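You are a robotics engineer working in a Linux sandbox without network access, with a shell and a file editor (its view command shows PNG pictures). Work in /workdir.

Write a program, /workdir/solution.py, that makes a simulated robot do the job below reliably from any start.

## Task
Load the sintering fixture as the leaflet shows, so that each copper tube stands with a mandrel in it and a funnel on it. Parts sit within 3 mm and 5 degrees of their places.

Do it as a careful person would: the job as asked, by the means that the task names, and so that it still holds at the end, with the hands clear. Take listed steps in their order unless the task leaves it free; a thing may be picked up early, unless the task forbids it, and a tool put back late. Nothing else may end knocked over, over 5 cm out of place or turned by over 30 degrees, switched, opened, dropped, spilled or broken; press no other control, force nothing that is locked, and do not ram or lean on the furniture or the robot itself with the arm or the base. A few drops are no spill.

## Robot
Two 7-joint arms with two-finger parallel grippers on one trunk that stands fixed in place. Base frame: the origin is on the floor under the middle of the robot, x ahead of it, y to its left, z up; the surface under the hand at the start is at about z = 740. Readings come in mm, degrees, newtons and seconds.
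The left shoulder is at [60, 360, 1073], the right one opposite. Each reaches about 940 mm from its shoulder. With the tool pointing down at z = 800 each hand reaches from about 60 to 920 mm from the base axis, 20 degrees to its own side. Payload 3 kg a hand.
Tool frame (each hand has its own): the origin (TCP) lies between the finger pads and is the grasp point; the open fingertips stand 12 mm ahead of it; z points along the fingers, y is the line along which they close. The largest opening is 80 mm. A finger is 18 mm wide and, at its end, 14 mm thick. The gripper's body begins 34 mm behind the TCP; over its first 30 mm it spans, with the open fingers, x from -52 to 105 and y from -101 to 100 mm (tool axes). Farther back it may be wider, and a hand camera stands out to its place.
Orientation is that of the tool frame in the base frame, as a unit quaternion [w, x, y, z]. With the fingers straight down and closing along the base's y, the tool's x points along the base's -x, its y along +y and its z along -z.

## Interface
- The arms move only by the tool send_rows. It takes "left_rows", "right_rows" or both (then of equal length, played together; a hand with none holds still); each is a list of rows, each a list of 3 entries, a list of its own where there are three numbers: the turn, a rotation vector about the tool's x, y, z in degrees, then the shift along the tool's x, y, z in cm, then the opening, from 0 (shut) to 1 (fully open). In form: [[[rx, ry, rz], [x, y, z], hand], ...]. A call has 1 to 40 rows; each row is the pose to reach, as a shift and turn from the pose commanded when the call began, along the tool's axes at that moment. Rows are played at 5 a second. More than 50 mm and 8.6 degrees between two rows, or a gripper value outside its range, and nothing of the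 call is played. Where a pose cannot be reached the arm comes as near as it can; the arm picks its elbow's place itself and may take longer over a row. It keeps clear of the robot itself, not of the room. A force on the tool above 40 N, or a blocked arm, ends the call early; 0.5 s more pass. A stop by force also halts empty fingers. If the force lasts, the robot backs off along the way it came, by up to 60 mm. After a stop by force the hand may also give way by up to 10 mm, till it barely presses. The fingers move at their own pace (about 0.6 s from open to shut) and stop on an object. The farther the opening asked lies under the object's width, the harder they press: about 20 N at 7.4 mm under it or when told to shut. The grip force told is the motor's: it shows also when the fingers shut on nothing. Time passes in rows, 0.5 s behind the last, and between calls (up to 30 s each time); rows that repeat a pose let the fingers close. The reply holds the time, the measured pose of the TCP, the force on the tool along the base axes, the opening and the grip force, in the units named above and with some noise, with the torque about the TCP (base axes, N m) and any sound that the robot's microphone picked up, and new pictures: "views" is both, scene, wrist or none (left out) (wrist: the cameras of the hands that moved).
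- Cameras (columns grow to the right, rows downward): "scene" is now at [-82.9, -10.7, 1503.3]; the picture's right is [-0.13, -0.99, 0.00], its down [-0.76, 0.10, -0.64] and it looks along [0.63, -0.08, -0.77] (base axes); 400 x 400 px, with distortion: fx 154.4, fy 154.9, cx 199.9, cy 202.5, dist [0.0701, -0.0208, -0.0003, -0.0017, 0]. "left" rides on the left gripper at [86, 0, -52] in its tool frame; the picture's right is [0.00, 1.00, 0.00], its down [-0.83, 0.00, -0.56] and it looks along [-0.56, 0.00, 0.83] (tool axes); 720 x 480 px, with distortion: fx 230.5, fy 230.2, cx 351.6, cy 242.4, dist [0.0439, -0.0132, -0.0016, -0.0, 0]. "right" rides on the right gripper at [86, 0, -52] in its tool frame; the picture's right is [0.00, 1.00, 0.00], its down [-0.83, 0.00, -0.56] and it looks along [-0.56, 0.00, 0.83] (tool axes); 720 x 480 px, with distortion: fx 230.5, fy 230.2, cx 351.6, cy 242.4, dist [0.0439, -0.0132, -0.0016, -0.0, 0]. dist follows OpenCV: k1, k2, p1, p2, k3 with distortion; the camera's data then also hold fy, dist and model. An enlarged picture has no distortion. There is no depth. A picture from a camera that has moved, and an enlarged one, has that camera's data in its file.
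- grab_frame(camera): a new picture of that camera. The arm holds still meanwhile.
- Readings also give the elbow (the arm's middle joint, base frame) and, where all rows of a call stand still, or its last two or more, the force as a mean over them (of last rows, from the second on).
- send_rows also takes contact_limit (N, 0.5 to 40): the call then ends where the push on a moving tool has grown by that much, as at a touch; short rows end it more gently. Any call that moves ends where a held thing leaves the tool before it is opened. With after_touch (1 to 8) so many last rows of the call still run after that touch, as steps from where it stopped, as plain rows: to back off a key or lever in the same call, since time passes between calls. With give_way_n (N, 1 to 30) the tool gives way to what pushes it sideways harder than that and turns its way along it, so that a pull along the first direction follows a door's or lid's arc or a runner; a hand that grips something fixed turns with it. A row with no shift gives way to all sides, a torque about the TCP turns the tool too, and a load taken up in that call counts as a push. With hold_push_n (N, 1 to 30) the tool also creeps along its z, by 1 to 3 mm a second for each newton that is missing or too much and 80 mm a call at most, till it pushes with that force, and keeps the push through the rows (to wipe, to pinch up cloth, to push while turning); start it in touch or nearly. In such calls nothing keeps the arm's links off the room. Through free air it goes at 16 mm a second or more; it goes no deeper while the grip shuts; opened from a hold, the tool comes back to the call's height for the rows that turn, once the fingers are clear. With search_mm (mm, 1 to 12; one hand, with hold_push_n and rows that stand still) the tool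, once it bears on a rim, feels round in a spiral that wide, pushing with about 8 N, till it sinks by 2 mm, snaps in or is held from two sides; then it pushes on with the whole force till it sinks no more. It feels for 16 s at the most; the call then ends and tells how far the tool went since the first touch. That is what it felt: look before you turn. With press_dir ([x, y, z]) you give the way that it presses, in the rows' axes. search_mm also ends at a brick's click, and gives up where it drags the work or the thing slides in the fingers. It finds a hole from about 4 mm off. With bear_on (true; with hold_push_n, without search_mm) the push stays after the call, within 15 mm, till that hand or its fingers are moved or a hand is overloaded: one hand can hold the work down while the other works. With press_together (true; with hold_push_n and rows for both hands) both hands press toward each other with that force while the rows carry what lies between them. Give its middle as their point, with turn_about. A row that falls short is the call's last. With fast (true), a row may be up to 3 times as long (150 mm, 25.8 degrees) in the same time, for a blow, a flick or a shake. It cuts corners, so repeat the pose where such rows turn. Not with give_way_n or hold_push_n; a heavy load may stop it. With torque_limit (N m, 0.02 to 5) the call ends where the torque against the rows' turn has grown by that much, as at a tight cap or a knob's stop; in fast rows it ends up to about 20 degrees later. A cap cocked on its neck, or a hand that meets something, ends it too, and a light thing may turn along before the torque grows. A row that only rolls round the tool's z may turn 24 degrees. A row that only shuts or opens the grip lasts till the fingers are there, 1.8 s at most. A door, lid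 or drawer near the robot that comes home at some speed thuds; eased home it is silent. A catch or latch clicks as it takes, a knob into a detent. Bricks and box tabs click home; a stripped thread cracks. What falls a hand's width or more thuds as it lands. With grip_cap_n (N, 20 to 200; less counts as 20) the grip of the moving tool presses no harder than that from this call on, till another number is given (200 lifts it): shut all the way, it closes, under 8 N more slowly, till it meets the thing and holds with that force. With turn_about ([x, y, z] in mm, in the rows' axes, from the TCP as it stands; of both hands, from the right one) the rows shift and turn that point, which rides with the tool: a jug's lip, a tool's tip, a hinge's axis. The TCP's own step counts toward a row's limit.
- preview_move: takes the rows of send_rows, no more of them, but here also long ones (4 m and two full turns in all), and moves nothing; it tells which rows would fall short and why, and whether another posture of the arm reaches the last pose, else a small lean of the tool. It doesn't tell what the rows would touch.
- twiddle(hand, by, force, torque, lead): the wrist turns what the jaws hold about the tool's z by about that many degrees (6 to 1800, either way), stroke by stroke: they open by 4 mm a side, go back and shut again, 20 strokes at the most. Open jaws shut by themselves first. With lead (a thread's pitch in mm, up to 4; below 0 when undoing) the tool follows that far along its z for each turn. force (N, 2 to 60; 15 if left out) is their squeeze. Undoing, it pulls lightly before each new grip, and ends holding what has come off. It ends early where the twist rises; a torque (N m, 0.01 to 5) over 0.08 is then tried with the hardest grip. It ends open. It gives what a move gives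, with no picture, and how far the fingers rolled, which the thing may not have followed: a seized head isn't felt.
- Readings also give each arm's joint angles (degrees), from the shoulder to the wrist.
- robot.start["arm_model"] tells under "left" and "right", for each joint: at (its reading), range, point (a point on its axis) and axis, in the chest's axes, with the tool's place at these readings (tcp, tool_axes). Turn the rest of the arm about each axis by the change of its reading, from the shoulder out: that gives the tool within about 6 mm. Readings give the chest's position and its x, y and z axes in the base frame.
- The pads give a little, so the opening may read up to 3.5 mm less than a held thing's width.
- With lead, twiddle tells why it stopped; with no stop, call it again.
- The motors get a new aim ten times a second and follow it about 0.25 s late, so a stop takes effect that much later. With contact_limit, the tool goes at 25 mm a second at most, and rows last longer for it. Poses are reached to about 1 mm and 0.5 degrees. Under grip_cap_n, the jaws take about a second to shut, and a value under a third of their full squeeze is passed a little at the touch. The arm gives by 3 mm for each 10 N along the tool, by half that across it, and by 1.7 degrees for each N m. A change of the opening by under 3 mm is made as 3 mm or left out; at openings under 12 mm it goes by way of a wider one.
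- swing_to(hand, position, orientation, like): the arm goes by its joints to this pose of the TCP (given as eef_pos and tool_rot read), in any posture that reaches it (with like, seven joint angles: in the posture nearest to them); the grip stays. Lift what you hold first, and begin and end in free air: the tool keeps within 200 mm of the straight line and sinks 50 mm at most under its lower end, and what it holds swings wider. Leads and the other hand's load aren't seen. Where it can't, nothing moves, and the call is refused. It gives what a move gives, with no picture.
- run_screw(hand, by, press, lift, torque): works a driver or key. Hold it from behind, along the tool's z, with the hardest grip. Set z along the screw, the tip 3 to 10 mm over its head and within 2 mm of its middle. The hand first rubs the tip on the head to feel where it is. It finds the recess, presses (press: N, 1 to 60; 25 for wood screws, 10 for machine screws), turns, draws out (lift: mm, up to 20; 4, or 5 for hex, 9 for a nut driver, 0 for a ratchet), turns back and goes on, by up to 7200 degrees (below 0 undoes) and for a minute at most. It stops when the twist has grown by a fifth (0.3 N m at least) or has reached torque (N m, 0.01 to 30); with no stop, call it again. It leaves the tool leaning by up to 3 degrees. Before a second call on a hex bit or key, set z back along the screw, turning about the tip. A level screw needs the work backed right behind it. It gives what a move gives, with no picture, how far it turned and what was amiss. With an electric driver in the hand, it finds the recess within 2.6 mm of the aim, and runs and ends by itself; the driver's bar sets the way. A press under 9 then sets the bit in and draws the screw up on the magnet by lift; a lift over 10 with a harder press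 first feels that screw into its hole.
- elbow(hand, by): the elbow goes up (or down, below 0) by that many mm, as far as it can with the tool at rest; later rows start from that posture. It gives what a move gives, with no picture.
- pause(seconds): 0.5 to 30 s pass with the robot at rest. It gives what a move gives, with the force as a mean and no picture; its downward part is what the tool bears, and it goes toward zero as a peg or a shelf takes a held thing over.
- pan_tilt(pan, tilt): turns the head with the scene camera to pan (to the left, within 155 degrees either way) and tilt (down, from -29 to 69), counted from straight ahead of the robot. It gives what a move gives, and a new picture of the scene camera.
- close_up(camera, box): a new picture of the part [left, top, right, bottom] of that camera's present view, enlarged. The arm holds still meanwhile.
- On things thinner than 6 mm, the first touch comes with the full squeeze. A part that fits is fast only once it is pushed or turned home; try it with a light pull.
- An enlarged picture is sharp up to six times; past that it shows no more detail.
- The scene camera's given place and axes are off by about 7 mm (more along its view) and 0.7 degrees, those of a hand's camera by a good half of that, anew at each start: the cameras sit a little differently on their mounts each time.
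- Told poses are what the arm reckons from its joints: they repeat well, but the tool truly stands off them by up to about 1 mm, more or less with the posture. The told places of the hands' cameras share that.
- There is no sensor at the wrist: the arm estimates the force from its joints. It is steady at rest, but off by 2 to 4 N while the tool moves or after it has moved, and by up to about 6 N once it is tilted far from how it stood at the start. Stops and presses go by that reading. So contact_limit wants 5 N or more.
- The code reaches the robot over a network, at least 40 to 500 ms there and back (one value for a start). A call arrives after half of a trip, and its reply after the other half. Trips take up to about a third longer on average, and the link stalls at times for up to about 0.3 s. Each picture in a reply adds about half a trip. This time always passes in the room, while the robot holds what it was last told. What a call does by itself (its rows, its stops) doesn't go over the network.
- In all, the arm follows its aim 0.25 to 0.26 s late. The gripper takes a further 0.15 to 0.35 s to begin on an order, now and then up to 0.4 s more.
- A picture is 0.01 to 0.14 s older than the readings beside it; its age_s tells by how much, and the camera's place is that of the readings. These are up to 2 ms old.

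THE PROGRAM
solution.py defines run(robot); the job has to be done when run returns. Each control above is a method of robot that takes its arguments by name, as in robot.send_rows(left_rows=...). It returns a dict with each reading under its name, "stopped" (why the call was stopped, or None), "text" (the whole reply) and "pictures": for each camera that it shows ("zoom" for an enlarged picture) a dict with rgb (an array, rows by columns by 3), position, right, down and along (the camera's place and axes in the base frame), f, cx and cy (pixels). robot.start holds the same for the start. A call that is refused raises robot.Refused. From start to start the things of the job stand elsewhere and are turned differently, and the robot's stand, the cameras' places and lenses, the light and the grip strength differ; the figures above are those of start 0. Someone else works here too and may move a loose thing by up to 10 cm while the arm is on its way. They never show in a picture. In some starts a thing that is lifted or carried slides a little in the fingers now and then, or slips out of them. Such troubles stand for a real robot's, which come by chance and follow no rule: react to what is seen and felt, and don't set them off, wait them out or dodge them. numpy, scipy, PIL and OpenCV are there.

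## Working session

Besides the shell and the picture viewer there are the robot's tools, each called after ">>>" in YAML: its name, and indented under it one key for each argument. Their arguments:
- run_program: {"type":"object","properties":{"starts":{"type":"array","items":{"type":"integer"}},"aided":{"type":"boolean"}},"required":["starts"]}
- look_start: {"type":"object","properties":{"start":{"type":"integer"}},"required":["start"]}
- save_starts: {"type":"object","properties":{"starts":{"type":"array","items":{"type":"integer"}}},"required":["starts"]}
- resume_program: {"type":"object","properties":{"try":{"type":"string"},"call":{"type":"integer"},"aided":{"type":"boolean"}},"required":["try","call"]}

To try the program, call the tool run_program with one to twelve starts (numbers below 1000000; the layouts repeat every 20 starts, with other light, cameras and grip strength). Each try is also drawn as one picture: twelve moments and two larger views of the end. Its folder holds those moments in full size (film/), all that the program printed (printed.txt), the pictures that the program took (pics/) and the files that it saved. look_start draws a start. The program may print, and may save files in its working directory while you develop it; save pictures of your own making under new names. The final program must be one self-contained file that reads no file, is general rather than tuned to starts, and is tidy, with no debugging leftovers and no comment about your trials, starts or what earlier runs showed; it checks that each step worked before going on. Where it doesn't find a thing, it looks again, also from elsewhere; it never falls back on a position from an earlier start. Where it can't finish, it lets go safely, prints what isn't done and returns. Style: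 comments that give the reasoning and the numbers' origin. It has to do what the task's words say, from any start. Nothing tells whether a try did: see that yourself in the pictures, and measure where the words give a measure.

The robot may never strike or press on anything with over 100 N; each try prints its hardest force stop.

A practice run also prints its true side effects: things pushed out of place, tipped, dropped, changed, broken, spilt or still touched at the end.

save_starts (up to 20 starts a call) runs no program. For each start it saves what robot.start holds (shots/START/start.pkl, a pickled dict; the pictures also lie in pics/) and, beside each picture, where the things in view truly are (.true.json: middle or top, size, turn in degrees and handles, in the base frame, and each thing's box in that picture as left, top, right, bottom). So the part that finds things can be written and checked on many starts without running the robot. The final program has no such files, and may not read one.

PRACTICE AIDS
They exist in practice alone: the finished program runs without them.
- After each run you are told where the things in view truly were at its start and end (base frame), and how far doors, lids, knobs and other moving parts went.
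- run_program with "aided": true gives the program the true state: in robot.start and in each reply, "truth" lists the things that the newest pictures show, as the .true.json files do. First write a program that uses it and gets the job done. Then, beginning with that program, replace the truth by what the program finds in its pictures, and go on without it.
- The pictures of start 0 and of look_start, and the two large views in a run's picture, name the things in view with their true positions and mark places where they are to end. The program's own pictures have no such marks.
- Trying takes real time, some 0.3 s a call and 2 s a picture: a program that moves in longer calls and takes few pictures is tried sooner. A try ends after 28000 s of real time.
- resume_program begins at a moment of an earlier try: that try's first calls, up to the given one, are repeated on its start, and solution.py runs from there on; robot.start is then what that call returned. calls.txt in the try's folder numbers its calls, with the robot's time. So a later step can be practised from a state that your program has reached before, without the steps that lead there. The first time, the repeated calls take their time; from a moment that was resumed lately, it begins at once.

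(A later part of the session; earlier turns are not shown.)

```bash
cd /workdir && cat src/d_arm.py src/e_plan.py
```

```text
# ------------------------------------------------------------------ the arms

class GiveUp(Exception):
    """The job can't go on."""


class FellShort(GiveUp):
    """A joint has come to its end on the way to a pose."""


class Stance(Pose):
    """A tool pose. At yaw 0 and pitch 0 the fingers point down and the camera is on the
    robot's side; pitch leans the gripper over to the camera's side, roll to one finger's.
    Yaw isn't wrapped, so that moves turn the wrist the way its range allows."""

    def __init__(self, p, yaw, pitch=0.0, roll=0.0):
        super().__init__(p, turn([0, 0, yaw]) @ turn([0, 180 - pitch, 0]) @ turn([roll, 0, 0]))
        self.heading, self.pitch, self.roll = self.angles = np.array([yaw, pitch, roll], float)

    def at(self, p):
        return Stance(p, *self.angles)

    def moved(self, shift):
        return self.at(self.p + shift)

    def level(self, z):
        return self.at([*self.p[:2], z])

    def towards(self, other, share):
        return Stance(self.p + share * (other.p - self.p), *(self.angles + share * (other.angles - self.angles)))


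class Arm:
    """One arm with its gripper and camera. Its world is that of its camera's told places,
    which agree with each other best; the TCP's readings lie a mm or two off them."""

    def __init__(self, robot, name):
        self.robot, self.name = robot, name
        self.side = 1 if name == "left" else -1
        self.shoulder = np.array([60.0, 360.0 * self.side, 1073.0])
        self.mount, self.bias, self.table_tone = MOUNT, np.zeros(3), np.zeros(3)
        self.part = None  # what it holds
        self.failed = []  # stances in which a pick or a placing came to nothing
        self.lens = robot.start["pictures"][name]
        self.aim = told_camera(self.lens) @ MOUNT.inverse()  # the commanded pose
        self.offset = self.aim.p - robot.start[name + "_eef_pos"]
        self.first_posture = list(robot.start[name + "_joint angles"])
        self.note(robot.start)
        self.opening = min(self.gap, 80.0)
        # At rest it is clear of the other arm's work, with its camera on the fixture.
        self.rest = Stance([340, 500 * self.side, 1090], -55 * self.side, 30)
        self.ready = Stance([610, 320 * self.side, 1070], 0)
        yaw = self.unwrapped(bearing(self.aim.R[:, 1]) - 90, self.aim.p)
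        self.stance = Stance(self.aim.p, yaw, np.degrees(np.arctan2(-self.aim.R[2, 0], -self.aim.R[2, 2])))

    def note(self, reply):
        w, *xyz = reply[self.name + "_tool_rot"]
        self.tool = Pose(reply[self.name + "_eef_pos"] + self.offset, Rotation.from_quat([*xyz, w]).as_matrix())
        self.force = np.array(reply[self.name + "_wrist_force"])
        self.gap, self.squeeze = reply[self.name + "_finger_gap"], reply[self.name + "_finger_force"]
        self.wound = abs(reply[self.name + "_joint angles"][0]) > 90  # its shoulder has turned over
        if "crash" in str(reply.get("heard")):
            raise GiveUp("something was heard to break")

    def unwrapped(self, yaw, p):
        """The last joint's range (-209 to 119) is lopsided by 45 degrees about the
        direction in which the arm reaches."""
        middle = bearing(p - self.shoulder) - 45 * self.side
        return middle + wrap(yaw - middle)

    def posture(self, stance):
        """With the elbow up: how far the wrist is from the shoulder, and the angles of its
        three joints. By the arm model the upper arm is 327 mm long and the forearm 393, its
        roll axis dips 12 degrees, and the wrist lies 207 mm up the tool's axis and 88 aside."""
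        fingers, forearm = stance.R[:, 2], unit(stance.p - self.shoulder)
        for _ in range(4):
            aside = unit(forearm - (forearm @ fingers) * fingers)
            reach = stance.p - 207 * fingers - 88 * aside - self.shoulder
            span, hinge = length(reach), unit(np.cross(UP, reach))
            dip = np.degrees(np.arccos(min((span ** 2 + 393 ** 2 - 327 ** 2) / (2 * 393 * span), 1))) + 12
            forearm = turn(dip * hinge) @ unit(reach)
        bend = np.cross(forearm, fingers)
        roll = stance.heading - bearing(reach)
        roll += wrap(bearing(aside @ stance.R * [-1, -1, 0]) - roll)
        return span, bearing([bend @ hinge, fingers @ hinge]), bearing([forearm @ fingers, length(bend)]), roll

    def strain(self, stance):
        """Under 0 where the pose is comfortably in reach, over 1 where it isn't reached.
        A straight wrist is avoided: passing through it, the arm winds itself up."""
        span, twist, bend, roll = self.posture(stance)
        return max((span - 660) / 45, (260 - span) / 60, (abs(twist) - 70) / 40, (35 - bend) / 25,
                   (abs(roll + 45 * self.side) - 125) / 27)

    def play(self, poses, **options):
        rows = [[turn_of(self.aim.R.T @ pose.R).tolist(), (self.aim.into(pose.p) / 10).tolist(), self.opening / 80]
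                for pose in poses]
        reply = self.robot.send_rows(**{self.name + "_rows": rows}, **options)
        self.note(reply)
        if reply["stopped"] and "contact" not in str(options): log("STOP", self.name, self.tool.p, reply["stopped"][:150])  #DEV
        self.said = reply["text"]  #DEV
        return reply["stopped"]

    def go(self, *stances, pace=45.0, touch=None, press=None):
        """Moves through the stances on straight lines, `pace` mm a row, and tells whether it
        arrived. With `touch` it goes gently and stops at that force; with `press` it bears down.

        Each call lands with a fresh error of about 0.4 mm and 0.2 degrees, so rows are
        reckoned from the commanded pose; chasing the reading would add two such errors."""
        path, last = [], self.stance.at(self.aim.p)
        askew = turn_of(last.R.T @ self.aim.R)
        for stance in stances:
            angle = length(stance.angles - last.angles) + length(askew)
            count = int(np.ceil(max(length(stance.p - last.p) / pace, angle / 8.0, 1e-6)))
            for share in np.arange(1, count + 1) / count:
                step = last.towards(stance, share)
                path.append((step, step @ Pose(R=turn((1 - share) * askew))))
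            last, askew = stance, np.zeros(3)
        path.append(path[-1])  # a row at rest, so that a picture taken next is sharp and true
        options = {"contact_limit": touch} if touch else {"hold_push_n": press} if press else {}
        for first in range(0, len(path), 40):
            leg = path[first:first + 40]
            if self.play([pose for _, pose in leg], **options):
                # The command is now the measured pose; after a touch it stays on the line.
                self.stance, last = min([(self.stance, self.aim)] + leg, key=lambda row: row[1].apart(self.tool))
                along, shift = unit(leg[-1][1].p - self.aim.p), self.tool.p - last.p
                self.aim = Pose(last.p + (along * (shift @ along) if touch else shift), self.tool.R)
                self.stance = self.stance.at(self.aim.p)
                return False
            self.stance, self.aim = leg[-1]
        # The reckoned command is drawn to the readings: slowly within their scatter, at
        # once beyond it.
        error, twist = self.tool.p - self.aim.p, turn_of(self.aim.R.T @ self.tool.R)
        self.aim = Pose(self.aim.p + error * (0.2 + 0.8 * ramp(length(error), 1, 3)),
                        self.aim.R @ turn(twist * (0.15 + 0.85 * ramp(length(twist), 0.4, 1.2))))
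        if length(error) > 4: log("DRIFT", self.name, error, twist)  #DEV
        if length(error) > 12 or length(twist) > 5:
            raise FellShort("an arm can't reach a pose")
        return True

    def swing(self, stance):
        """Rises, and goes by its joints to a stance, in the posture that it had at the start.
        That undoes a wound-up joint, and passes the upright upper arm, where a straight
        move may turn the shoulder over."""
        self.play([self.aim.moved(rise * UP) for rise in spaced(0, max(self.ready.p[2] - self.aim.p[2], 1), 25)])
        x, y, z, w = Rotation.from_matrix(stance.R).as_quat()
        self.note(self.robot.swing_to(hand=self.name, position=(stance.p - self.offset).tolist(),
                                      orientation=[w, x, y, z], like=self.first_posture))
        self.stance, self.aim = stance, self.tool
        log("  swing", self.name, self.tool.p - stance.p)  #DEV

    def grip(self, opening):
        self.opening = float(np.clip(opening, 0, 80))
        self.play([self.aim] * 2)
        return self.gap

    def holds(self):
        """Whether the fingers press on something; a post that slides is caught by its pin."""
        return self.gap > 3 and self.squeeze > 5

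    def look(self, points=None, most=4.0):
        """A picture: the whole frame, or enlarged (`most` times at most) round the points."""
        if points is None:
            picture = self.robot.grab_frame(camera=self.name)["pictures"][self.name]
        else:
            frame = np.array(self.lens["rgb"].shape[1::-1], float)
            uv = np.clip(pixels(self.lens, (self.tool @ self.mount).into(points)), 0, frame)
            size = frame * min(1, max(1 / most, *(1.15 * np.ptp(uv, axis=0) / frame)))
            corner = np.clip((uv.min(0) + uv.max(0) - size) / 2, 0, frame - size)
            box = [int(v) for v in (*corner, *(corner + size))]
            picture = self.robot.close_up(camera=self.name, box=box)["pictures"]["zoom"]
        view = View(picture, self)
        self.shift_world(0.3 * (view.tool.p - self.tool.p))
        return view

    def shift_world(self, by):
        self.offset, self.aim, self.tool = self.offset + by, self.aim.moved(by), self.tool.moved(by)


# ------------------------------------------------------------------ the kit and the room round it

class Kind:
    """One kind of part. It is gripped `hold` above its underside, where it is `width` wide.
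    Its seats lie at `xs` along the base; going down, its underside meets the fixture at
    the height `entry` and comes to rest at `rest`. Some kinds wait in a stand, in holes
    44 mm apart whose floor is `floor` above the table."""

    def __init__(self, name, shape, colour, width, hold, xs, entry, rest, stand=None, floor=0):
        self.name, self.shape, self.colour, self.width, self.hold = name, shape, colour, width, hold
        self.xs, self.entry, self.rest, self.stand = xs, entry, rest, stand
        self.holes = [Pose((44 * (k - (len(xs) - 1) / 2), 0, floor)) for k in range(len(xs))]
        self.opening = width + 14  # 7 mm of play for each finger
        self.rise = max(shape.height + 20, 75)  # the lift that takes it over its like

    def evidence(self, views, found, among):
        """How surely a fit shows a part of this kind: its support, less if the colour is wrong."""
        core = found.pose.out(self.shape.skin * [0.5, 0.5, 0.8] + 0.1 * self.shape.height * UP)
        tint = np.concatenate([view.shows(self.colour, core, among) for view in views])
        return found.support * min(1, 0.3 + tint.sum() / max(len(tint), 1))

    def stands_at(self, views, pose, among):
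        return self.evidence(views, fit_seated(views, self.shape, pose, among), among)

    def guesses(self, plan, fallen):
        """Poses that a loose part of this kind might have; on its side or head only if it has fallen."""
        shape = self.shape
        if shape is BAR:
            return plan.rectangles(BAR.size, black, 4)
        if shape is FUNNEL:
            poses = [upright(p) for p in plan.blobs((12, 24, 36, 48), blue, 6)]
            if fallen:
                poses += [shape.end_for_end(pose) for pose in poses]
                places = plan.blobs((8, 16, 24), blue, 6)
                poses += [shape.lying(p, pointing) for p in places for pointing in range(0, 360, 45)]
            return poses
        if not fallen:
            return []
        # From above, a rod's thickest stretch is a narrow rectangle.
        places = plan.rectangles((np.ptp(shape.thickest), 2 * shape.radius, shape.radius), self.colour, 6)
        return [shape.lying(pose.p, pose.yaw + flip) for pose in places for flip in (0, 180)]


# In the leaflet's order. Each part is held as high as the pads allow, so that the fingers
# stay above its neighbours; the bar so low that the fingertips just miss the table.
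KIT = POSTS, BARS, TUBES, MANDRELS, FUNNELS = (
    Kind("post", POST, colourless, 18, 57, POST_X, 28, 10, SHORT_STAND, 12),
    Kind("guide bar", BAR, black, 36, 13.5, (0.0,), 91, 73),
    Kind("tube", TUBE, copper, 12, 97, TUBE_X, 85, 8, LONG_STAND, 6),
    Kind("mandrel", MANDREL, colourless, 7, 120, TUBE_X, 118, 16.5, LONG_STAND, 6),
    Kind("funnel", FUNNEL, blue, 34, 46, TUBE_X, 151.5, 85))

# The hand above its fingers, as boxes in the tool frame, measured with the other hand's
# camera: the body in three steps, the box on one side, the camera on the other, the
# camera's stalk, and the wrist.
BODY = np.array([((-23, -94, -44), (23, 94, -34)), ((-23, -102, -60), (23, 102, -44)),
                 ((-33, -105, -150), (33, 105, -60)), ((-53, -20, -90), (-22, 20, -44)),
                 ((70, -20, -86), (108, 20, -44)), ((30, -12, -105), (80, 12, -56)),
                 ((-65, -65, -270), (65, 65, -110))], float)


class Hand:
    """A hand as a shape that stands in another camera's sight."""

    def __init__(self, gap):
        self.boxes = np.vstack([finger_boxes(gap + 1), BODY])

    def hides(self, eye, points):
        if length(eye - MOUNT.p) < 50:  # its own camera's views allow for it by themselves
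            return np.zeros(len(points), bool)
        return np.any([pierced(box, eye, points) for box in self.boxes], axis=0)


class Thing:
    """Something in the room; its pose is None while it isn't known."""

    def __init__(self, shape, pose=None):
        self.shape, self.pose = shape, pose

    @property
    def skin(self):
        return self.pose.out(self.shape.skin)


class Part(Thing):
    def __init__(self, kind, pose, hole=None, seat=None):
        super().__init__(kind.shape, pose)
        self.kind = kind
        self.hole = hole  # its pose in its stand, while it waits there
        self.seat = seat  # its place along the base, once it sits there
        self.grip = None  # its pose in the tool's frame, while it is held


def distance(boxes, points):
    """The least distance of the points from the boxes."""
    if not len(points):
        return np.inf
    outside = np.maximum(np.maximum(boxes[:, :1] - points, points - boxes[:, 1:]), 0)
    return float(np.sqrt((outside ** 2).sum(-1).min()))


def near(cloud, p, radius):
    return cloud[np.hypot(*(cloud[:, :2] - p[:2]).T) < radius]


def lowest(stance, boxes):
    """The height over the table of the lowest corner of boxes that ride on the tool."""
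    return stance.p[2] - TABLE + (boxes * stance.R[2]).min(1).sum(1).min()


def clearance(stance, gap, cloud):
    """How far the hand is from the cloud and the table. The fingertips may come right down
    to the table, whose height is known well; a touch stops them there."""
    fingers = finger_boxes(gap)
    if lowest(stance, fingers) < -2:
        return 0.0
    return min(distance(np.vstack([fingers, BODY]), stance.into(cloud)), lowest(stance, BODY))


def effort(arm, stance, gap, cloud, rise):
    """The cost of working in a stance, and `rise` above it; infinite if it is out of
    reach or too tight. What has failed once is next tried from another side."""
    strain = max(arm.strain(stance), arm.strain(stance.moved(rise * UP)))
    if strain > 0.9:
        return np.inf
    room = clearance(stance, gap, cloud)
    if room < 1.5:
        return np.inf
    askance = abs(stance.heading - bearing(stance.p - arm.shoulder))
    failures = sum(length(s.p - stance.p) < 25 and abs(s.heading - stance.heading) < 25 for s in arm.failed)
    tight = 3 * max(1 - room / 16, 0) ** 2 + 2 * max(4 - room, 0)
    return 3 * max(strain + 0.3, 0) ** 2 + tight + abs(stance.pitch) / 24 + askance / 300 + failures


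def squared(grip):
    """A part's pose in the tool once the pads have centred it and squared it up."""
    if abs(grip.R[1, 2]) > 0.7:  # taken by its ends, it stays about as it lay
        return grip
    axis = unit(grip.R[:, 2] * [1, 0, 1])
    return Pose(grip.p * [1, 0, 1], np.column_stack([np.cross([0, 1, 0], axis), [0, 1, 0], axis]))


class Way:
    """A way to pick a part up, and what it costs. Once the fingers have shut on the part,
    their gap should read between the two `gaps`."""

    def __init__(self, cost=np.inf, arm=None, part=None, stance=None, gaps=(0, 0), opening=0.0):
        self.cost, self.arm, self.part, self.stance = cost, arm, part, stance
        self.gaps, self.opening = gaps, opening

    def __lt__(self, other):
        return self.cost < other.cost


def headings(shape, pose):
    """The headings at which the fingers close across a part."""
    pointing = course(shape, pose)
    return np.arange(0, 360, 15) if pointing is None else pointing + np.array([0, 180])


def holds(part):
    """Points of a part at which it may be gripped, as (cost, point, width, opening).

    The bar is taken between two tube holes, where it is solid from side to side; beside a
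    tall neighbour also with wide fingers from aside, as closing slides it over. A fallen rod
    may be taken anywhere on its thickest stretch, and a fallen funnel by its neck, so far
    from the rim that the fingers miss that."""
    kind, shape = part.kind, part.shape
    if kind is BARS:
        return [(abs(abs(along) - 24) / 8 + abs(aside) / 12, [along, aside, kind.hold], kind.width,
                 max(kind.opening, kind.width + 2 * abs(aside) + 8))
                for along, aside in grid([-24, 24, -17, 17, -31, 31], [0, -4, 4, -8, 8, -13, 13, -18, 18])]
    if part.pose.tilt < 20:
        heights = [kind.hold]
    elif kind is FUNNELS:
        heights = [kind.hold, 21] if lies(part.pose) else [15]
    else:
        heights = spaced(kind.hold, shape.thickest[0] + 10, 25)
    return [((kind.hold - z) / 40, z * UP, 2 * shape.radius_at(z), kind.opening) for z in heights]


def grounded(stance, opening):
    """The stance, raised if need be till the fingertips miss the table; leaning dips a corner."""
    return stance.moved(max(1.2 - lowest(stance, finger_boxes(opening)), 0) * UP)


def grips(arm, part, pitch, roll=0):
    """Ways to grip the part at this lean. Leaning leaves little of the pads on the thin bar,
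    so there it costs extra. The pads give, so the gap reads up to 3.5 mm under the width."""
    extra = (abs(pitch) + abs(roll)) / 5 * (part.kind is BARS)
    for (cost, hold, width, opening), heading in itertools.product(holds(part), headings(part.shape, part.pose)):
        point = part.pose.out(hold)
        stance = grounded(Stance(point, arm.unwrapped(heading, point), pitch, roll), opening)
        yield Way(cost + extra, arm, part, stance, (width - 3.6, width + 2), opening)


def placing_stance(part, grip, goal, heading):
    """The stance near that heading which brings the part, held so, to the goal. Near the
    table the hand can't lean far. A funnel on its head falls over from a lean of 35 degrees,
    so it may be let go up to 50 degrees short of lying."""
    held, wanted = (bearing(-axis[[2, 0]]) for axis in (grip.R[:, 2], goal.R[:, 2] @ Stance(goal.p, heading).R))
    stance = Stance(goal.p, heading, wrap(held - wanted))
    if part.kind is BARS:
        stance = Stance(goal.p, heading + wrap(goal.yaw - (stance @ grip).yaw, 180), stance.pitch)
    lean = np.clip(stance.pitch, -39, 24)
    if lies(goal) and 0 < abs(stance.pitch - lean) < 50:
        stance, top = Stance(goal.p, heading, lean), part.shape.height * UP
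        load = stance @ grip
        return stance.moved([*(goal.out(top) - load.out(top))[:2], TABLE - load.out(part.shape.skin)[:, 2].min()])
    return stance.moved(-stance.R @ grip.p)


def best_placing(arm, part, grip, goal, cloud, heading):
    """The cheapest way to set the part down, coming from that heading: (cost, stance).
    Leaning far from the camera's side would put the fingers before the camera's view of it."""
    stances = [placing_stance(part, grip, goal, arm.unwrapped(h, goal.p)) for h in headings(part.shape, goal)]
    cloud = near(cloud, goal.p, 300)
    return min(((effort(arm, s, part.kind.opening, cloud, part.kind.rise) + abs(s.heading - heading) / 400
                 if -40 < s.pitch < 70 else np.inf, s) for s in stances), key=lambda option: option[0])


def best_way(arms, part, goal, cloud):
    """The cheapest way to bring a part to a goal in one grip. A part that lies is stood up
    by leaning the hand one way to take it and the other way to set it down. Beside something
    tall the hand may roll away from it; that grip will do to lay the bar somewhere else."""
    best, around = Way(), near(cloud, part.pose.p, 330)
    leans = [(pitch, 0) for pitch in (0, 12, -12, 24, -24, 36, -36, 48, -48)]
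    if part.kind is BARS and goal.p[2] < TABLE + 20:
        leans[1:] = (0, 6), (0, -6), *leans[1:]
    for (pitch, roll), arm in itertools.product(leans, arms):
        ways = [way for way in grips(arm, part, pitch, roll) if way.cost + abs(pitch) / 24 < best.cost]
        for way in ways:
            way.cost += effort(arm, way.stance, way.opening, around, part.kind.rise)
        for way in sorted(ways)[:1 if course(part.shape, part.pose) is None else 3]:
            if way < best:
                grip = squared(way.stance.inverse() @ part.pose)
                way.cost += best_placing(arm, part, grip, goal, cloud, way.stance.heading)[0]
                best = min(best, way)
    return best


def rough_grips(arms, part, cloud):
    """Ways to take a funnel that lies hard by something: by its ends or by the end of its
    neck, with little play, also askew and with the hand rolled. None holds it exactly, and
    rolled pads meet its flat ends only at an edge, so that costs most."""
    cloud = near(cloud, part.pose.p, 330)
    for square, z, width, play in ((90, 25, 50, 10), (0, 12, 24, 9)):
        point = part.pose.out(z * UP)
        leans = grid(np.arange(-48, 49, 12), [0, -12, 12])
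        for arm, heading, skew, (pitch, roll) in itertools.product(
                arms, headings(FUNNEL, part.pose), (0, -20, 20), leans):
            opening = width + play + abs(skew) / 3
            stance = grounded(Stance(point, arm.unwrapped(heading + square + skew, point), pitch, roll), opening)
            unsure = (abs(skew) + abs(roll) * (3 if square else 1)) / 10
            cost = effort(arm, stance, opening, cloud, FUNNELS.rise) + unsure
            yield Way(cost, arm, part, stance, (width - 6, opening - 2), opening)


def best_drag(arms, part, cloud):
    """The cheapest (way, shift) that slides the bar sideways to where a grip fits round it.
    The fingertips, 12 mm ahead of the TCP, rest on its top to both sides of the middle hole;
    so the hand's long side runs along the bar, and it needs far less room than to grip."""
    cloud, top, opening = near(cloud, part.pose.p, 400), part.pose.out((BAR.height + 12) * UP), 34
    options = [(Way(), None)]
    for across in (part.pose.R[:, 1], -part.pose.R[:, 1]):
        for shift in np.arange(10, 90, 10)[:, None] * across:
            there = Part(BARS, part.pose.moved(shift))
            if distance(BAR.box[None], there.pose.into(cloud)) < 5:
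                break
            then = min(way.cost + effort(arm, way.stance, way.opening, cloud, BARS.rise)
                       for arm in arms for way in grips(arm, there, 0))
            for arm, heading in itertools.product(arms, headings(BAR, part.pose) + 90):
                stance = Stance(top, arm.unwrapped(heading, top))
                cost = sum(effort(arm, s, opening, cloud, BARS.rise) for s in (stance, stance.moved(shift)))
                options.append((Way(cost + then + length(shift) / 100, arm, part, stance, opening=opening), shift))
    return min(options, key=lambda option: option[0])
```

```bash
cd /workdir && sed -n 1,380p src/f_job.py
```

```text
# ------------------------------------------------------------------ the job

class Slipped(Exception):
    """The part has left the fingers."""


class Bench:
    """What is known of the table, and how to learn it from views."""

    # From the clamped base to just short of the table's near edge, of its ends, and of the
    # cartons at its back.
    FRONT, SIDES, BACK = 260, 615, 235

    def __init__(self):
        self.base, self.leaflet = Thing(BASE), Thing(LEAFLET)
        self.stands = {kind: Thing(kind.stand) for kind in (TUBES, MANDRELS, POSTS)}
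        self.parts = []      # those that rest at known places
        self.lost_at = None  # where something has just gone missing
        self.doubted = []    # places where a closer look found nothing

    def things(self, *without):
        return [t for t in (self.base, self.leaflet, *self.stands.values(), *self.parts) if t.pose and t not in without]

    def others(self, *without):
        return Group([(t.shape, t.pose) for t in self.things(*without)])

    def clouds(self, *without):
        """Surface points of each known thing."""
        clamps = [self.base.pose.out(CLAMP.skin + [x, 0, 0]) for x in (-128, 128)]
        return [t.skin for t in self.things(*without)] + clamps

    def cloud(self, *without):
        """All of them together. The cartons count as a wall."""
        wall = grid([self.base.pose.p[0] + self.BACK], spaced(-700, 700, 15), TABLE + spaced(0, 120, 15))
        return np.vstack([*self.clouds(*without), wall])

    def vacant(self, point, *without):
        """Whether a point is over the table and in no known thing."""
        dx, dy, _ = point - self.base.pose.p
        on_table = -self.FRONT < dx < self.BACK and abs(dy) < self.SIDES
        return on_table and not self.others(*without).hides(point + 3 * UP, point[None])[0]

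    def loose(self, kind):
        return [p for p in self.parts if p.kind is kind and p.seat is None]

    def waiting(self, kind):
        return [p for p in self.loose(kind) if p.hole]

    def seated(self):
        return [p for p in self.parts if p.seat is not None]

    def empty_seats(self, kind):
        return [x for x in kind.xs if not any(p.kind is kind and p.seat == x for p in self.parts)]

    def missing(self, kind):
        return len(self.empty_seats(kind)) - len(self.loose(kind))

    def seat_pose(self, kind, x, base=None):
        return (base or self.base.pose) @ Pose((x, 0, kind.rest))

    def fixture(self):
        return Group([(BASE, Pose())] + [(p.shape, Pose((p.seat, 0, p.kind.rest))) for p in self.seated()])

    def filled_stand(self, kind):
        return Group([(kind.stand, Pose())] + [(p.shape, p.hole) for p in self.waiting(kind)])

    def place_stand(self, kind, pose):
        self.stands[kind].pose = pose
        for part in self.waiting(kind):
            if pose:
                part.pose = pose @ part.hole
            else:
                self.forget(part)

    def forget(self, part):
        self.parts.remove(part)
        self.lost_at = middle(part.shape, part.pose)

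    def doubt(self, part):
        self.forget(part)
        self.doubted.append(self.lost_at)

    def free_spots(self, part, step):
        """Empty places on the table before the base; first the roomiest that is handy for both arms."""
        cloud = self.cloud(part)[::3, :2]
        shifts = grid(np.arange(45 - self.FRONT, -90, step), np.arange(-440, 440, step), [0])
        spots = [self.base.pose.moved(shift) for shift in shifts if self.base.pose.p[0] + shift[0] > 400]
        outline = grid([-1, -0.5, 0, 0.5, 1], [0], [0]) * (100 if part.kind is BARS else part.shape.height / 3)
        spaces = [np.linalg.norm(spot.out(outline)[:, None, :2] - cloud, axis=-1).min() for spot in spots]
        handy = [520, 0.4 * part.pose.p[1], TABLE]
        merits = [min(space, 115) - 0.08 * length(spot.p - handy) for spot, space in zip(spots, spaces)]
        return [spots[k] for k in np.argsort(merits)[::-1] if spaces[k] >= min(70, max(spaces))]

    # The limits below lie between the supports of true fits, 0.4 to 0.9 by how near the
    # view is, and the 0.1 to 0.25 that an outline gets from clutter by chance.

    def find_stand(self, kind, plan):
        """Finds a kind's stand and which of its holes are filled. Two stands look alike, so
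        it has to hold what is expected, but for one part that may have fallen."""
        stand, best = self.stands[kind], 0.45
        members = stand, *self.waiting(kind)
        among, expected = self.others(*members), self.missing(kind) + len(self.waiting(kind))
        guesses = [g for g in plan.rectangles(kind.stand.size, steel, 8) if self.vacant(g.p + 15 * UP, *members)]
        for guess in guesses[:5] + [stand.pose] * bool(stand.pose):
            views = best_views(plan.views, guess)
            found = fit_resting(views, kind.stand, guess, 8, 8, 5, among)
            around = Group(among.members + [(kind.stand, found.pose)])
            signs = np.array([kind.stands_at(views, found.pose @ hole, around) for hole in kind.holes])
            filled = list(itertools.compress(kind.holes, signs > 0.3))
            log("  stand?", kind.name, found.pose.p, found.support, signs * 100)  #DEV
            if found.support > 0.3 and len(filled) >= expected - 1 and found.support + signs.mean() > best:
                best, stand.pose = found.support + signs.mean(), found.pose
                self.parts = [p for p in self.parts if p not in self.waiting(kind)]
                self.parts += [Part(kind, found.pose @ hole, hole) for hole in filled]
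        log("stand", kind.name, best, stand.pose and stand.pose.p, len(self.waiting(kind)))  #DEV

    def find_loose(self, kind, plan, fallen):
        """Finds parts that are in no stand: in a seat, if one has fallen, or on the table."""
        for x in self.empty_seats(kind) if fallen else []:
            seat = self.seat_pose(kind, x)
            if self.missing(kind) > 0 and kind.stands_at(best_views(plan.views, seat), seat, self.others()) > 0.45:
                self.parts.append(Part(kind, seat, seat=x))
        if self.missing(kind) <= 0:
            return
        options, among = [], self.others()
        if fallen:  # a pale rod shows faintly, so all that is known is left out of the search
            x, y, _ = self.base.pose.p
            plan = Plan(plan.views, (x - self.FRONT, y - self.SIDES), (x + self.BACK, y + self.SIDES), self.clouds())
        for guess in [g for g in kind.guesses(plan, fallen) if self.vacant(middle(kind.shape, g))]:
            views = best_views(plan.views, guess)
            found = fit_resting(views, kind.shape, guess, 10, 8, 5 if kind is not FUNNELS else 25, among)
            doubts = sum(length(place - middle(kind.shape, found.pose)) < 25 for place in self.doubted)
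            options.append((kind.evidence(views, found, among) - 0.15 * doubts, found.pose))
            log("  loose?", kind.name, middle(kind.shape, found.pose), found.pose.tilt, course(kind.shape, found.pose), found.support, options[-1][0], tag=(views[0], found))  #DEV
        for evidence, pose in sorted(options, key=lambda option: -option[0]):
            sure = evidence > (0.45 if kind.colour is colourless else 0.25)
            if sure and self.missing(kind) > 0 and self.vacant(middle(kind.shape, pose)):
                self.parts.append(Part(kind, pose))
                log("found", kind.name, middle(kind.shape, pose), pose.tilt, evidence)  #DEV

    def find(self, views, fallen):
        """Looks in wide views for whatever isn't known."""
        plan = Plan(views)
        if not self.leaflet.pose:
            found = find_leaflet(views, self.base.pose)
            log("leaflet", found.pose.p, found.pose.yaw, found.support)  #DEV
            self.leaflet.pose = found.pose if found.support > 0.4 else None
        for kind in (TUBES, MANDRELS, POSTS, BARS, FUNNELS):
            if kind.stand and self.missing(kind) > 0:
                self.find_stand(kind, plan)
            if self.missing(kind) > 0:
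                self.find_loose(kind, plan, fallen)

    def complete(self):
        return bool(self.leaflet.pose) and all(self.missing(kind) <= 0 for kind in KIT)

    def unchanged(self, view):
        """Forgets the loose things that a wide view shows to be gone; tells if there are none."""

        def gone(shape, pose, *members):
            found = fit([view], shape, pose, (0,) * 6, (2, 2, 0.5, 0, 0, 1), among=self.others(*members))
            if found.seen > 0.6 and view.scale(pose.p) > 0.6: log("  still?", pose.p, found.seen, view.scale(pose.p), found.support)  #DEV
            return found.seen > 0.6 and view.scale(pose.p) > 0.6 and found.support < 0.25

        for kind, stand in self.stands.items():
            if self.waiting(kind) and gone(self.filled_stand(kind), stand.pose, stand, *self.waiting(kind)):
                self.place_stand(kind, None)
        for part in self.loose(BARS) + self.loose(FUNNELS):
            if gone(part.shape, part.pose, part):
                self.forget(part)
        return self.lost_at is None


class Job(Bench):
    TOUCH = 7.0   # over the 2 to 4 N by which a moving arm misjudges its force
    HIGH = 930.0  # here the fingertips pass 35 mm over the mandrels, the tallest parts

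    def __init__(self, robot):
        super().__init__()
        self.arms = [Arm(robot, "left"), Arm(robot, "right")]
        self.busy = None  # the arm that is over the table; the other is parked

    # ---- moving

    def park(self, arm):
        """The fingers open wide, out of the camera's sight."""
        if arm.stance is not arm.rest:
            with contextlib.suppress(FellShort):
                arm.go(arm.stance.level(max(arm.stance.p[2], 1040)), arm.ready)
            arm.opening = 80
            arm.swing(arm.rest)

    def use(self, arm):
        self.busy = arm
        self.park(self.other(arm))
        if arm.stance is arm.rest:
            arm.swing(arm.ready)

    def other(self, arm):
        return self.arms[arm is self.arms[0]]

    def room(self, arm, stances, cloud):
        """The least clearance of the hand and its load along a path; little if it is hard to reach."""
        least = np.inf
        for start, end in zip(stances, stances[1:]):
            angle = abs(end.angles - start.angles).sum()
            for share in spaced(0, 1, 1 / (1 + length(end.p - start.p) / 20 + angle / 10)):
                stance = start.towards(end, share)
                close, ease = near(cloud, stance.p, 260), max(5, 80 - 50 * arm.strain(stance))
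                least = min(least, clearance(stance, max(arm.gap, arm.opening), close), ease)
                if arm.part:
                    skin, load = arm.part.shape.skin, stance @ arm.part.grip
                    box = np.array([[skin.min(0), skin.max(0)]])
                    for sag in (0, 15):  # a load can slide down in the fingers unnoticed
                        least = min(least, distance(box, load.into(close + sag * UP)))
        return least

    def routes(self, arm, goal):
        """Paths that end on or over the goal, the lowest first: up and across, or round by the
        front. A funnel that falls from high up bounces and rolls far, so it crosses the table
        just over the height of its like, and rises only in front of the fixture."""
        start = arm.stance
        low = max(start.p[2], goal.p[2])
        if arm.part and arm.part.kind is FUNNELS:
            for short, z in grid([70, 105, 140], TABLE + FUNNELS.hold + FUNNEL.height + np.array([20, 38])):
                if start.p[2] < z < low:
                    foot = goal.moved([-short, 0, 0])
                    yield [start.level(z), foot.level(z), foot, goal]
        for z, detour in grid(np.arange(low, max(low + 1, 1110), 12), [0, 130]):
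            if not detour or z > low + 70:
                yield [start.level(z), start.towards(goal, 0.5).level(z).moved([-detour, 0, 0]), goal.level(z)]

    def travel(self, arm, goal, again=True):
        """Goes by the first route that leaves 20 mm all round, or else by the roomiest."""
        if arm.wound or not again:
            arm.swing(arm.ready)
        cloud, paths = self.cloud(), []
        for path in self.routes(arm, goal):
            paths.append((self.room(arm, path, cloud[cloud[:, 2] > path[0].p[2] - 220]), path))
            if paths[-1][0] > 20:
                break
        path = max(paths, key=lambda option: option[0])[1]
        if arm.part and arm.part.kind is FUNNELS and goal.p[2] > arm.stance.p[2] + 60: log("  route", len(paths), max(o[0] for o in paths), path[0].p[2], length((path[1].p - goal.p)[:2]), length((path[0].p - goal.p)[:2]))  #DEV
        try:
            if not self.move(arm, *path, goal, pace=35 if arm.part else 45):
                raise GiveUp("something unseen is in the hand's way")
        except FellShort:
            if not again:
                raise
            self.travel(arm, goal, again=False)

    def move(self, arm, *stances, **how):
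        arrived = arm.go(*stances, **how)
        if arm.part and not arm.holds():
            raise Slipped
        return arrived

    def look_over(self, point, height, swing, box=None):
        """A view down on a place, or from as near it as a hand can come."""
        cloud, options = near(self.cloud(), point, 600), []
        for arm, back, up in itertools.product(self.arms, (0, 60, 120, 200, 300), (0, 60)):
            reach = unit((point - arm.shoulder) * [1, 1, 0])
            stance = Stance([*(point - back * reach)[:2], height + up], bearing(reach) + swing)
            cost = effort(arm, stance, 80, cloud, 0) + (back + up) / 100 + (arm is not self.busy)
            options.append((cost, arm, stance))
        cost, arm, stance = min(options, key=lambda option: option[0])
        if cost < np.inf:
            self.use(arm)
            self.travel(arm, stance)
        return self.busy.look(box, most=3)

    # ---- finding things

    def find_base(self):
        """Finds the base in a wide view of each hand, and calibrates both cameras on it."""
        for x, y, z in ((470, 230, 1090), (400, 190, 1110), (500, 280, 1060)):
            for arm in self.arms:
                arm.go(arm.stance.level(max(z, arm.stance.p[2])), Stance([x, y * arm.side - 25, z], 0))
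            views = [arm.look() for arm in self.arms]
            for view in views:
                view.arm.table_tone = table_tone(view)
            guesses = [pose for view in views for pose in Plan([view]).rectangles(BASE.size, black, 5)]
            fits = [[fit_resting([view], BASE, pose, 15, 15, 4) for view in views] for pose in guesses]
            found = max(max(fits, key=lambda pair: sum(f.support for f in pair)), key=lambda f: f.support)
            log("base", found.pose.p, found.support, sorted(round(sum(f.support for f in p), 2) for p in fits)[::-1][:5])  #DEV
            if found.support < 0.5:
                continue
            poses = [self.calibrate(arm, found.pose, views) for arm in self.arms]
            if all(poses):
                # Each arm is off by a mm or so in its own way; both are brought to one base.
                centre = np.mean([pose.p for pose in poses], axis=0)
                yaw = 90 + np.mean([wrap(pose.yaw - 90, 180) for pose in poses])
                self.base.pose = upright([*centre[:2], TABLE], yaw)
                for arm, pose in zip(self.arms, poses):
                    arm.bias = self.base.pose.p - pose.p
                    arm.shift_world(arm.bias)
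                    log("cal", arm.name, (MOUNT.inverse() @ arm.mount).p, arm.bias, self.base.pose.p, self.base.pose.yaw)  #DEV
                return views
        raise GiveUp("the fixture's base wasn't found")

    def calibrate(self, arm, base, wide):
        """Views the base under six turns of the tool, from above all parts and well short
        of the leaflet. Some wide views are added to `wide` on the way."""
        corners = base.out(grid([-130, 130], [-45, 45], [0, 30]))
        self.use(arm)
        reach = (base.p - arm.shoulder) * [1, 1, 0]
        point = base.p - unit(reach) * max(100, length(reach) - 640)
        views = []
        for yaw, pitch, z in ((15, 0, 1070), (0, 20, 960), (55, 0, 960), (0, -22, 960), (-75, 0, 960), (-20, 0, 1030)):
            arm.go(Stance([*point[:2], z], bearing(reach) + yaw * arm.side, pitch))
            views.append(arm.look(corners))
            if yaw not in (0, 15):
                wide.append(arm.look())
        arm.go(Stance([480, 330 * arm.side - 25, 1090], 0))
        wide.append(arm.look())
        return calibrate(arm, views, base)

    def survey(self, fallen=True):
        """Searches for what is missing: close round the place where it was lost, then more
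        widely, then over the whole table from above the leaflet's height."""
        rounds = [(grid([470, 700], [-380, -20, 340], [TABLE]), 1060),
                  (grid([420, 620], [-450, -200, 120, 350], [TABLE]), 1060)]
        if self.lost_at is not None:
            short = self.lost_at - [70, 0, 0]  # the camera looks ahead of the hand
            rounds = [(short + 70 * circle(3), self.HIGH), (short + 190 * circle(4), self.HIGH + 60)] + rounds
        self.lost_at = None
        for places, height in rounds:
            if not self.complete():
                places = sorted(places, key=lambda place: place[1])
                self.find([self.look_over(place, height, 25 * (k % 3 - 1)) for k, place in enumerate(places)], fallen)

    # ---- picking

    def sight(self, arm, part, wide):
        """Measures a part from just above it; forgets its place if it isn't there. Of the bar
        or a part that lies, the near view may miss an end, so a wide view from higher up counts too."""
        kind = part.kind
        if part.hole:
            members = self.stands[kind], *self.waiting(kind)
            view = arm.look(np.vstack([thing.skin for thing in members]))
            found = fit_resting([view], self.filled_stand(kind), members[0].pose, 12, 12, 5, self.others(*members))
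            log("  stand", found.pose.p - members[0].pose.p, found.support, tag=(view, found))  #DEV
            self.place_stand(kind, found.pose if found.support > 0.4 else None)
            if part in self.parts:  # in its hole it may lean a little
                among, spread = self.others(part), (0.4, 0.4, 0.3, 1, 1, 0)
                found = fit([view], part.shape, part.pose, (0, 0, 0, 1.5, 1.5, 0), spread, among=among)
                log("  sight", found.pose.out(kind.hold * UP) - part.pose.out(kind.hold * UP), kind.evidence([view], found, self.others(part)), tag=(view, found))  #DEV
                part.pose = found.pose
                if kind.evidence([view], found, among) < 0.3:
                    self.forget(part)
        else:
            views, among = [arm.look(part.skin, most=2.5)], self.others(part)
            views += [wide] * (kind is BARS or lies(part.pose))
            found = fit_resting(views, part.shape, part.pose, 15, 15, 6, among)
            # Which end is which shows best from near. And the bar, shifted along itself by
            # one hole, would still half fit its old place.
            if kind is not MANDRELS:
                rival = (fit_resting([wide], BAR, part.pose, 110, 15, 6, among).pose if kind is BARS
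                         else part.shape.end_for_end(part.pose))
                other = fit_resting(views, part.shape, rival, 15, 15, 6, among)
                found = other if other.merit > found.merit + 0.015 else found
            log("  sight", found.pose.p - part.pose.p, found.pose.tilt, found.support, kind.evidence(views, found, among), tag=(views[0], Fit(found.pose, found.traces[:1])))  #DEV
            if kind.evidence(views, found, among) > 0.4:
                part.pose = found.pose
            else:
                self.doubt(part)
        return part in self.parts

    def steady(self, arm, part):
        """Measures the part between the open fingers; tells whether to grip. From here only
        its width tells how far off a rod in its hole is, and badly; that is kept from the look
        from above. So is all of its place if a neighbour now stands before the camera."""
        view, among = arm.look(part.skin), self.others(part)
        if part.hole:
            found = fit([view], part.shape, part.pose, (0, 3, 1.5, 0, 0, 0), (0.3, 2, 1, 1, 0, 0),
                        upright(part.pose.p, arm.stance.heading), among)
        else:
            found = fit_resting([view], part.shape, part.pose, 4, 4, 2, among)
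        log("  steady", found.pose.p - part.pose.p, found.pose.tilt, found.support, tag=(view, found))  #DEV
```

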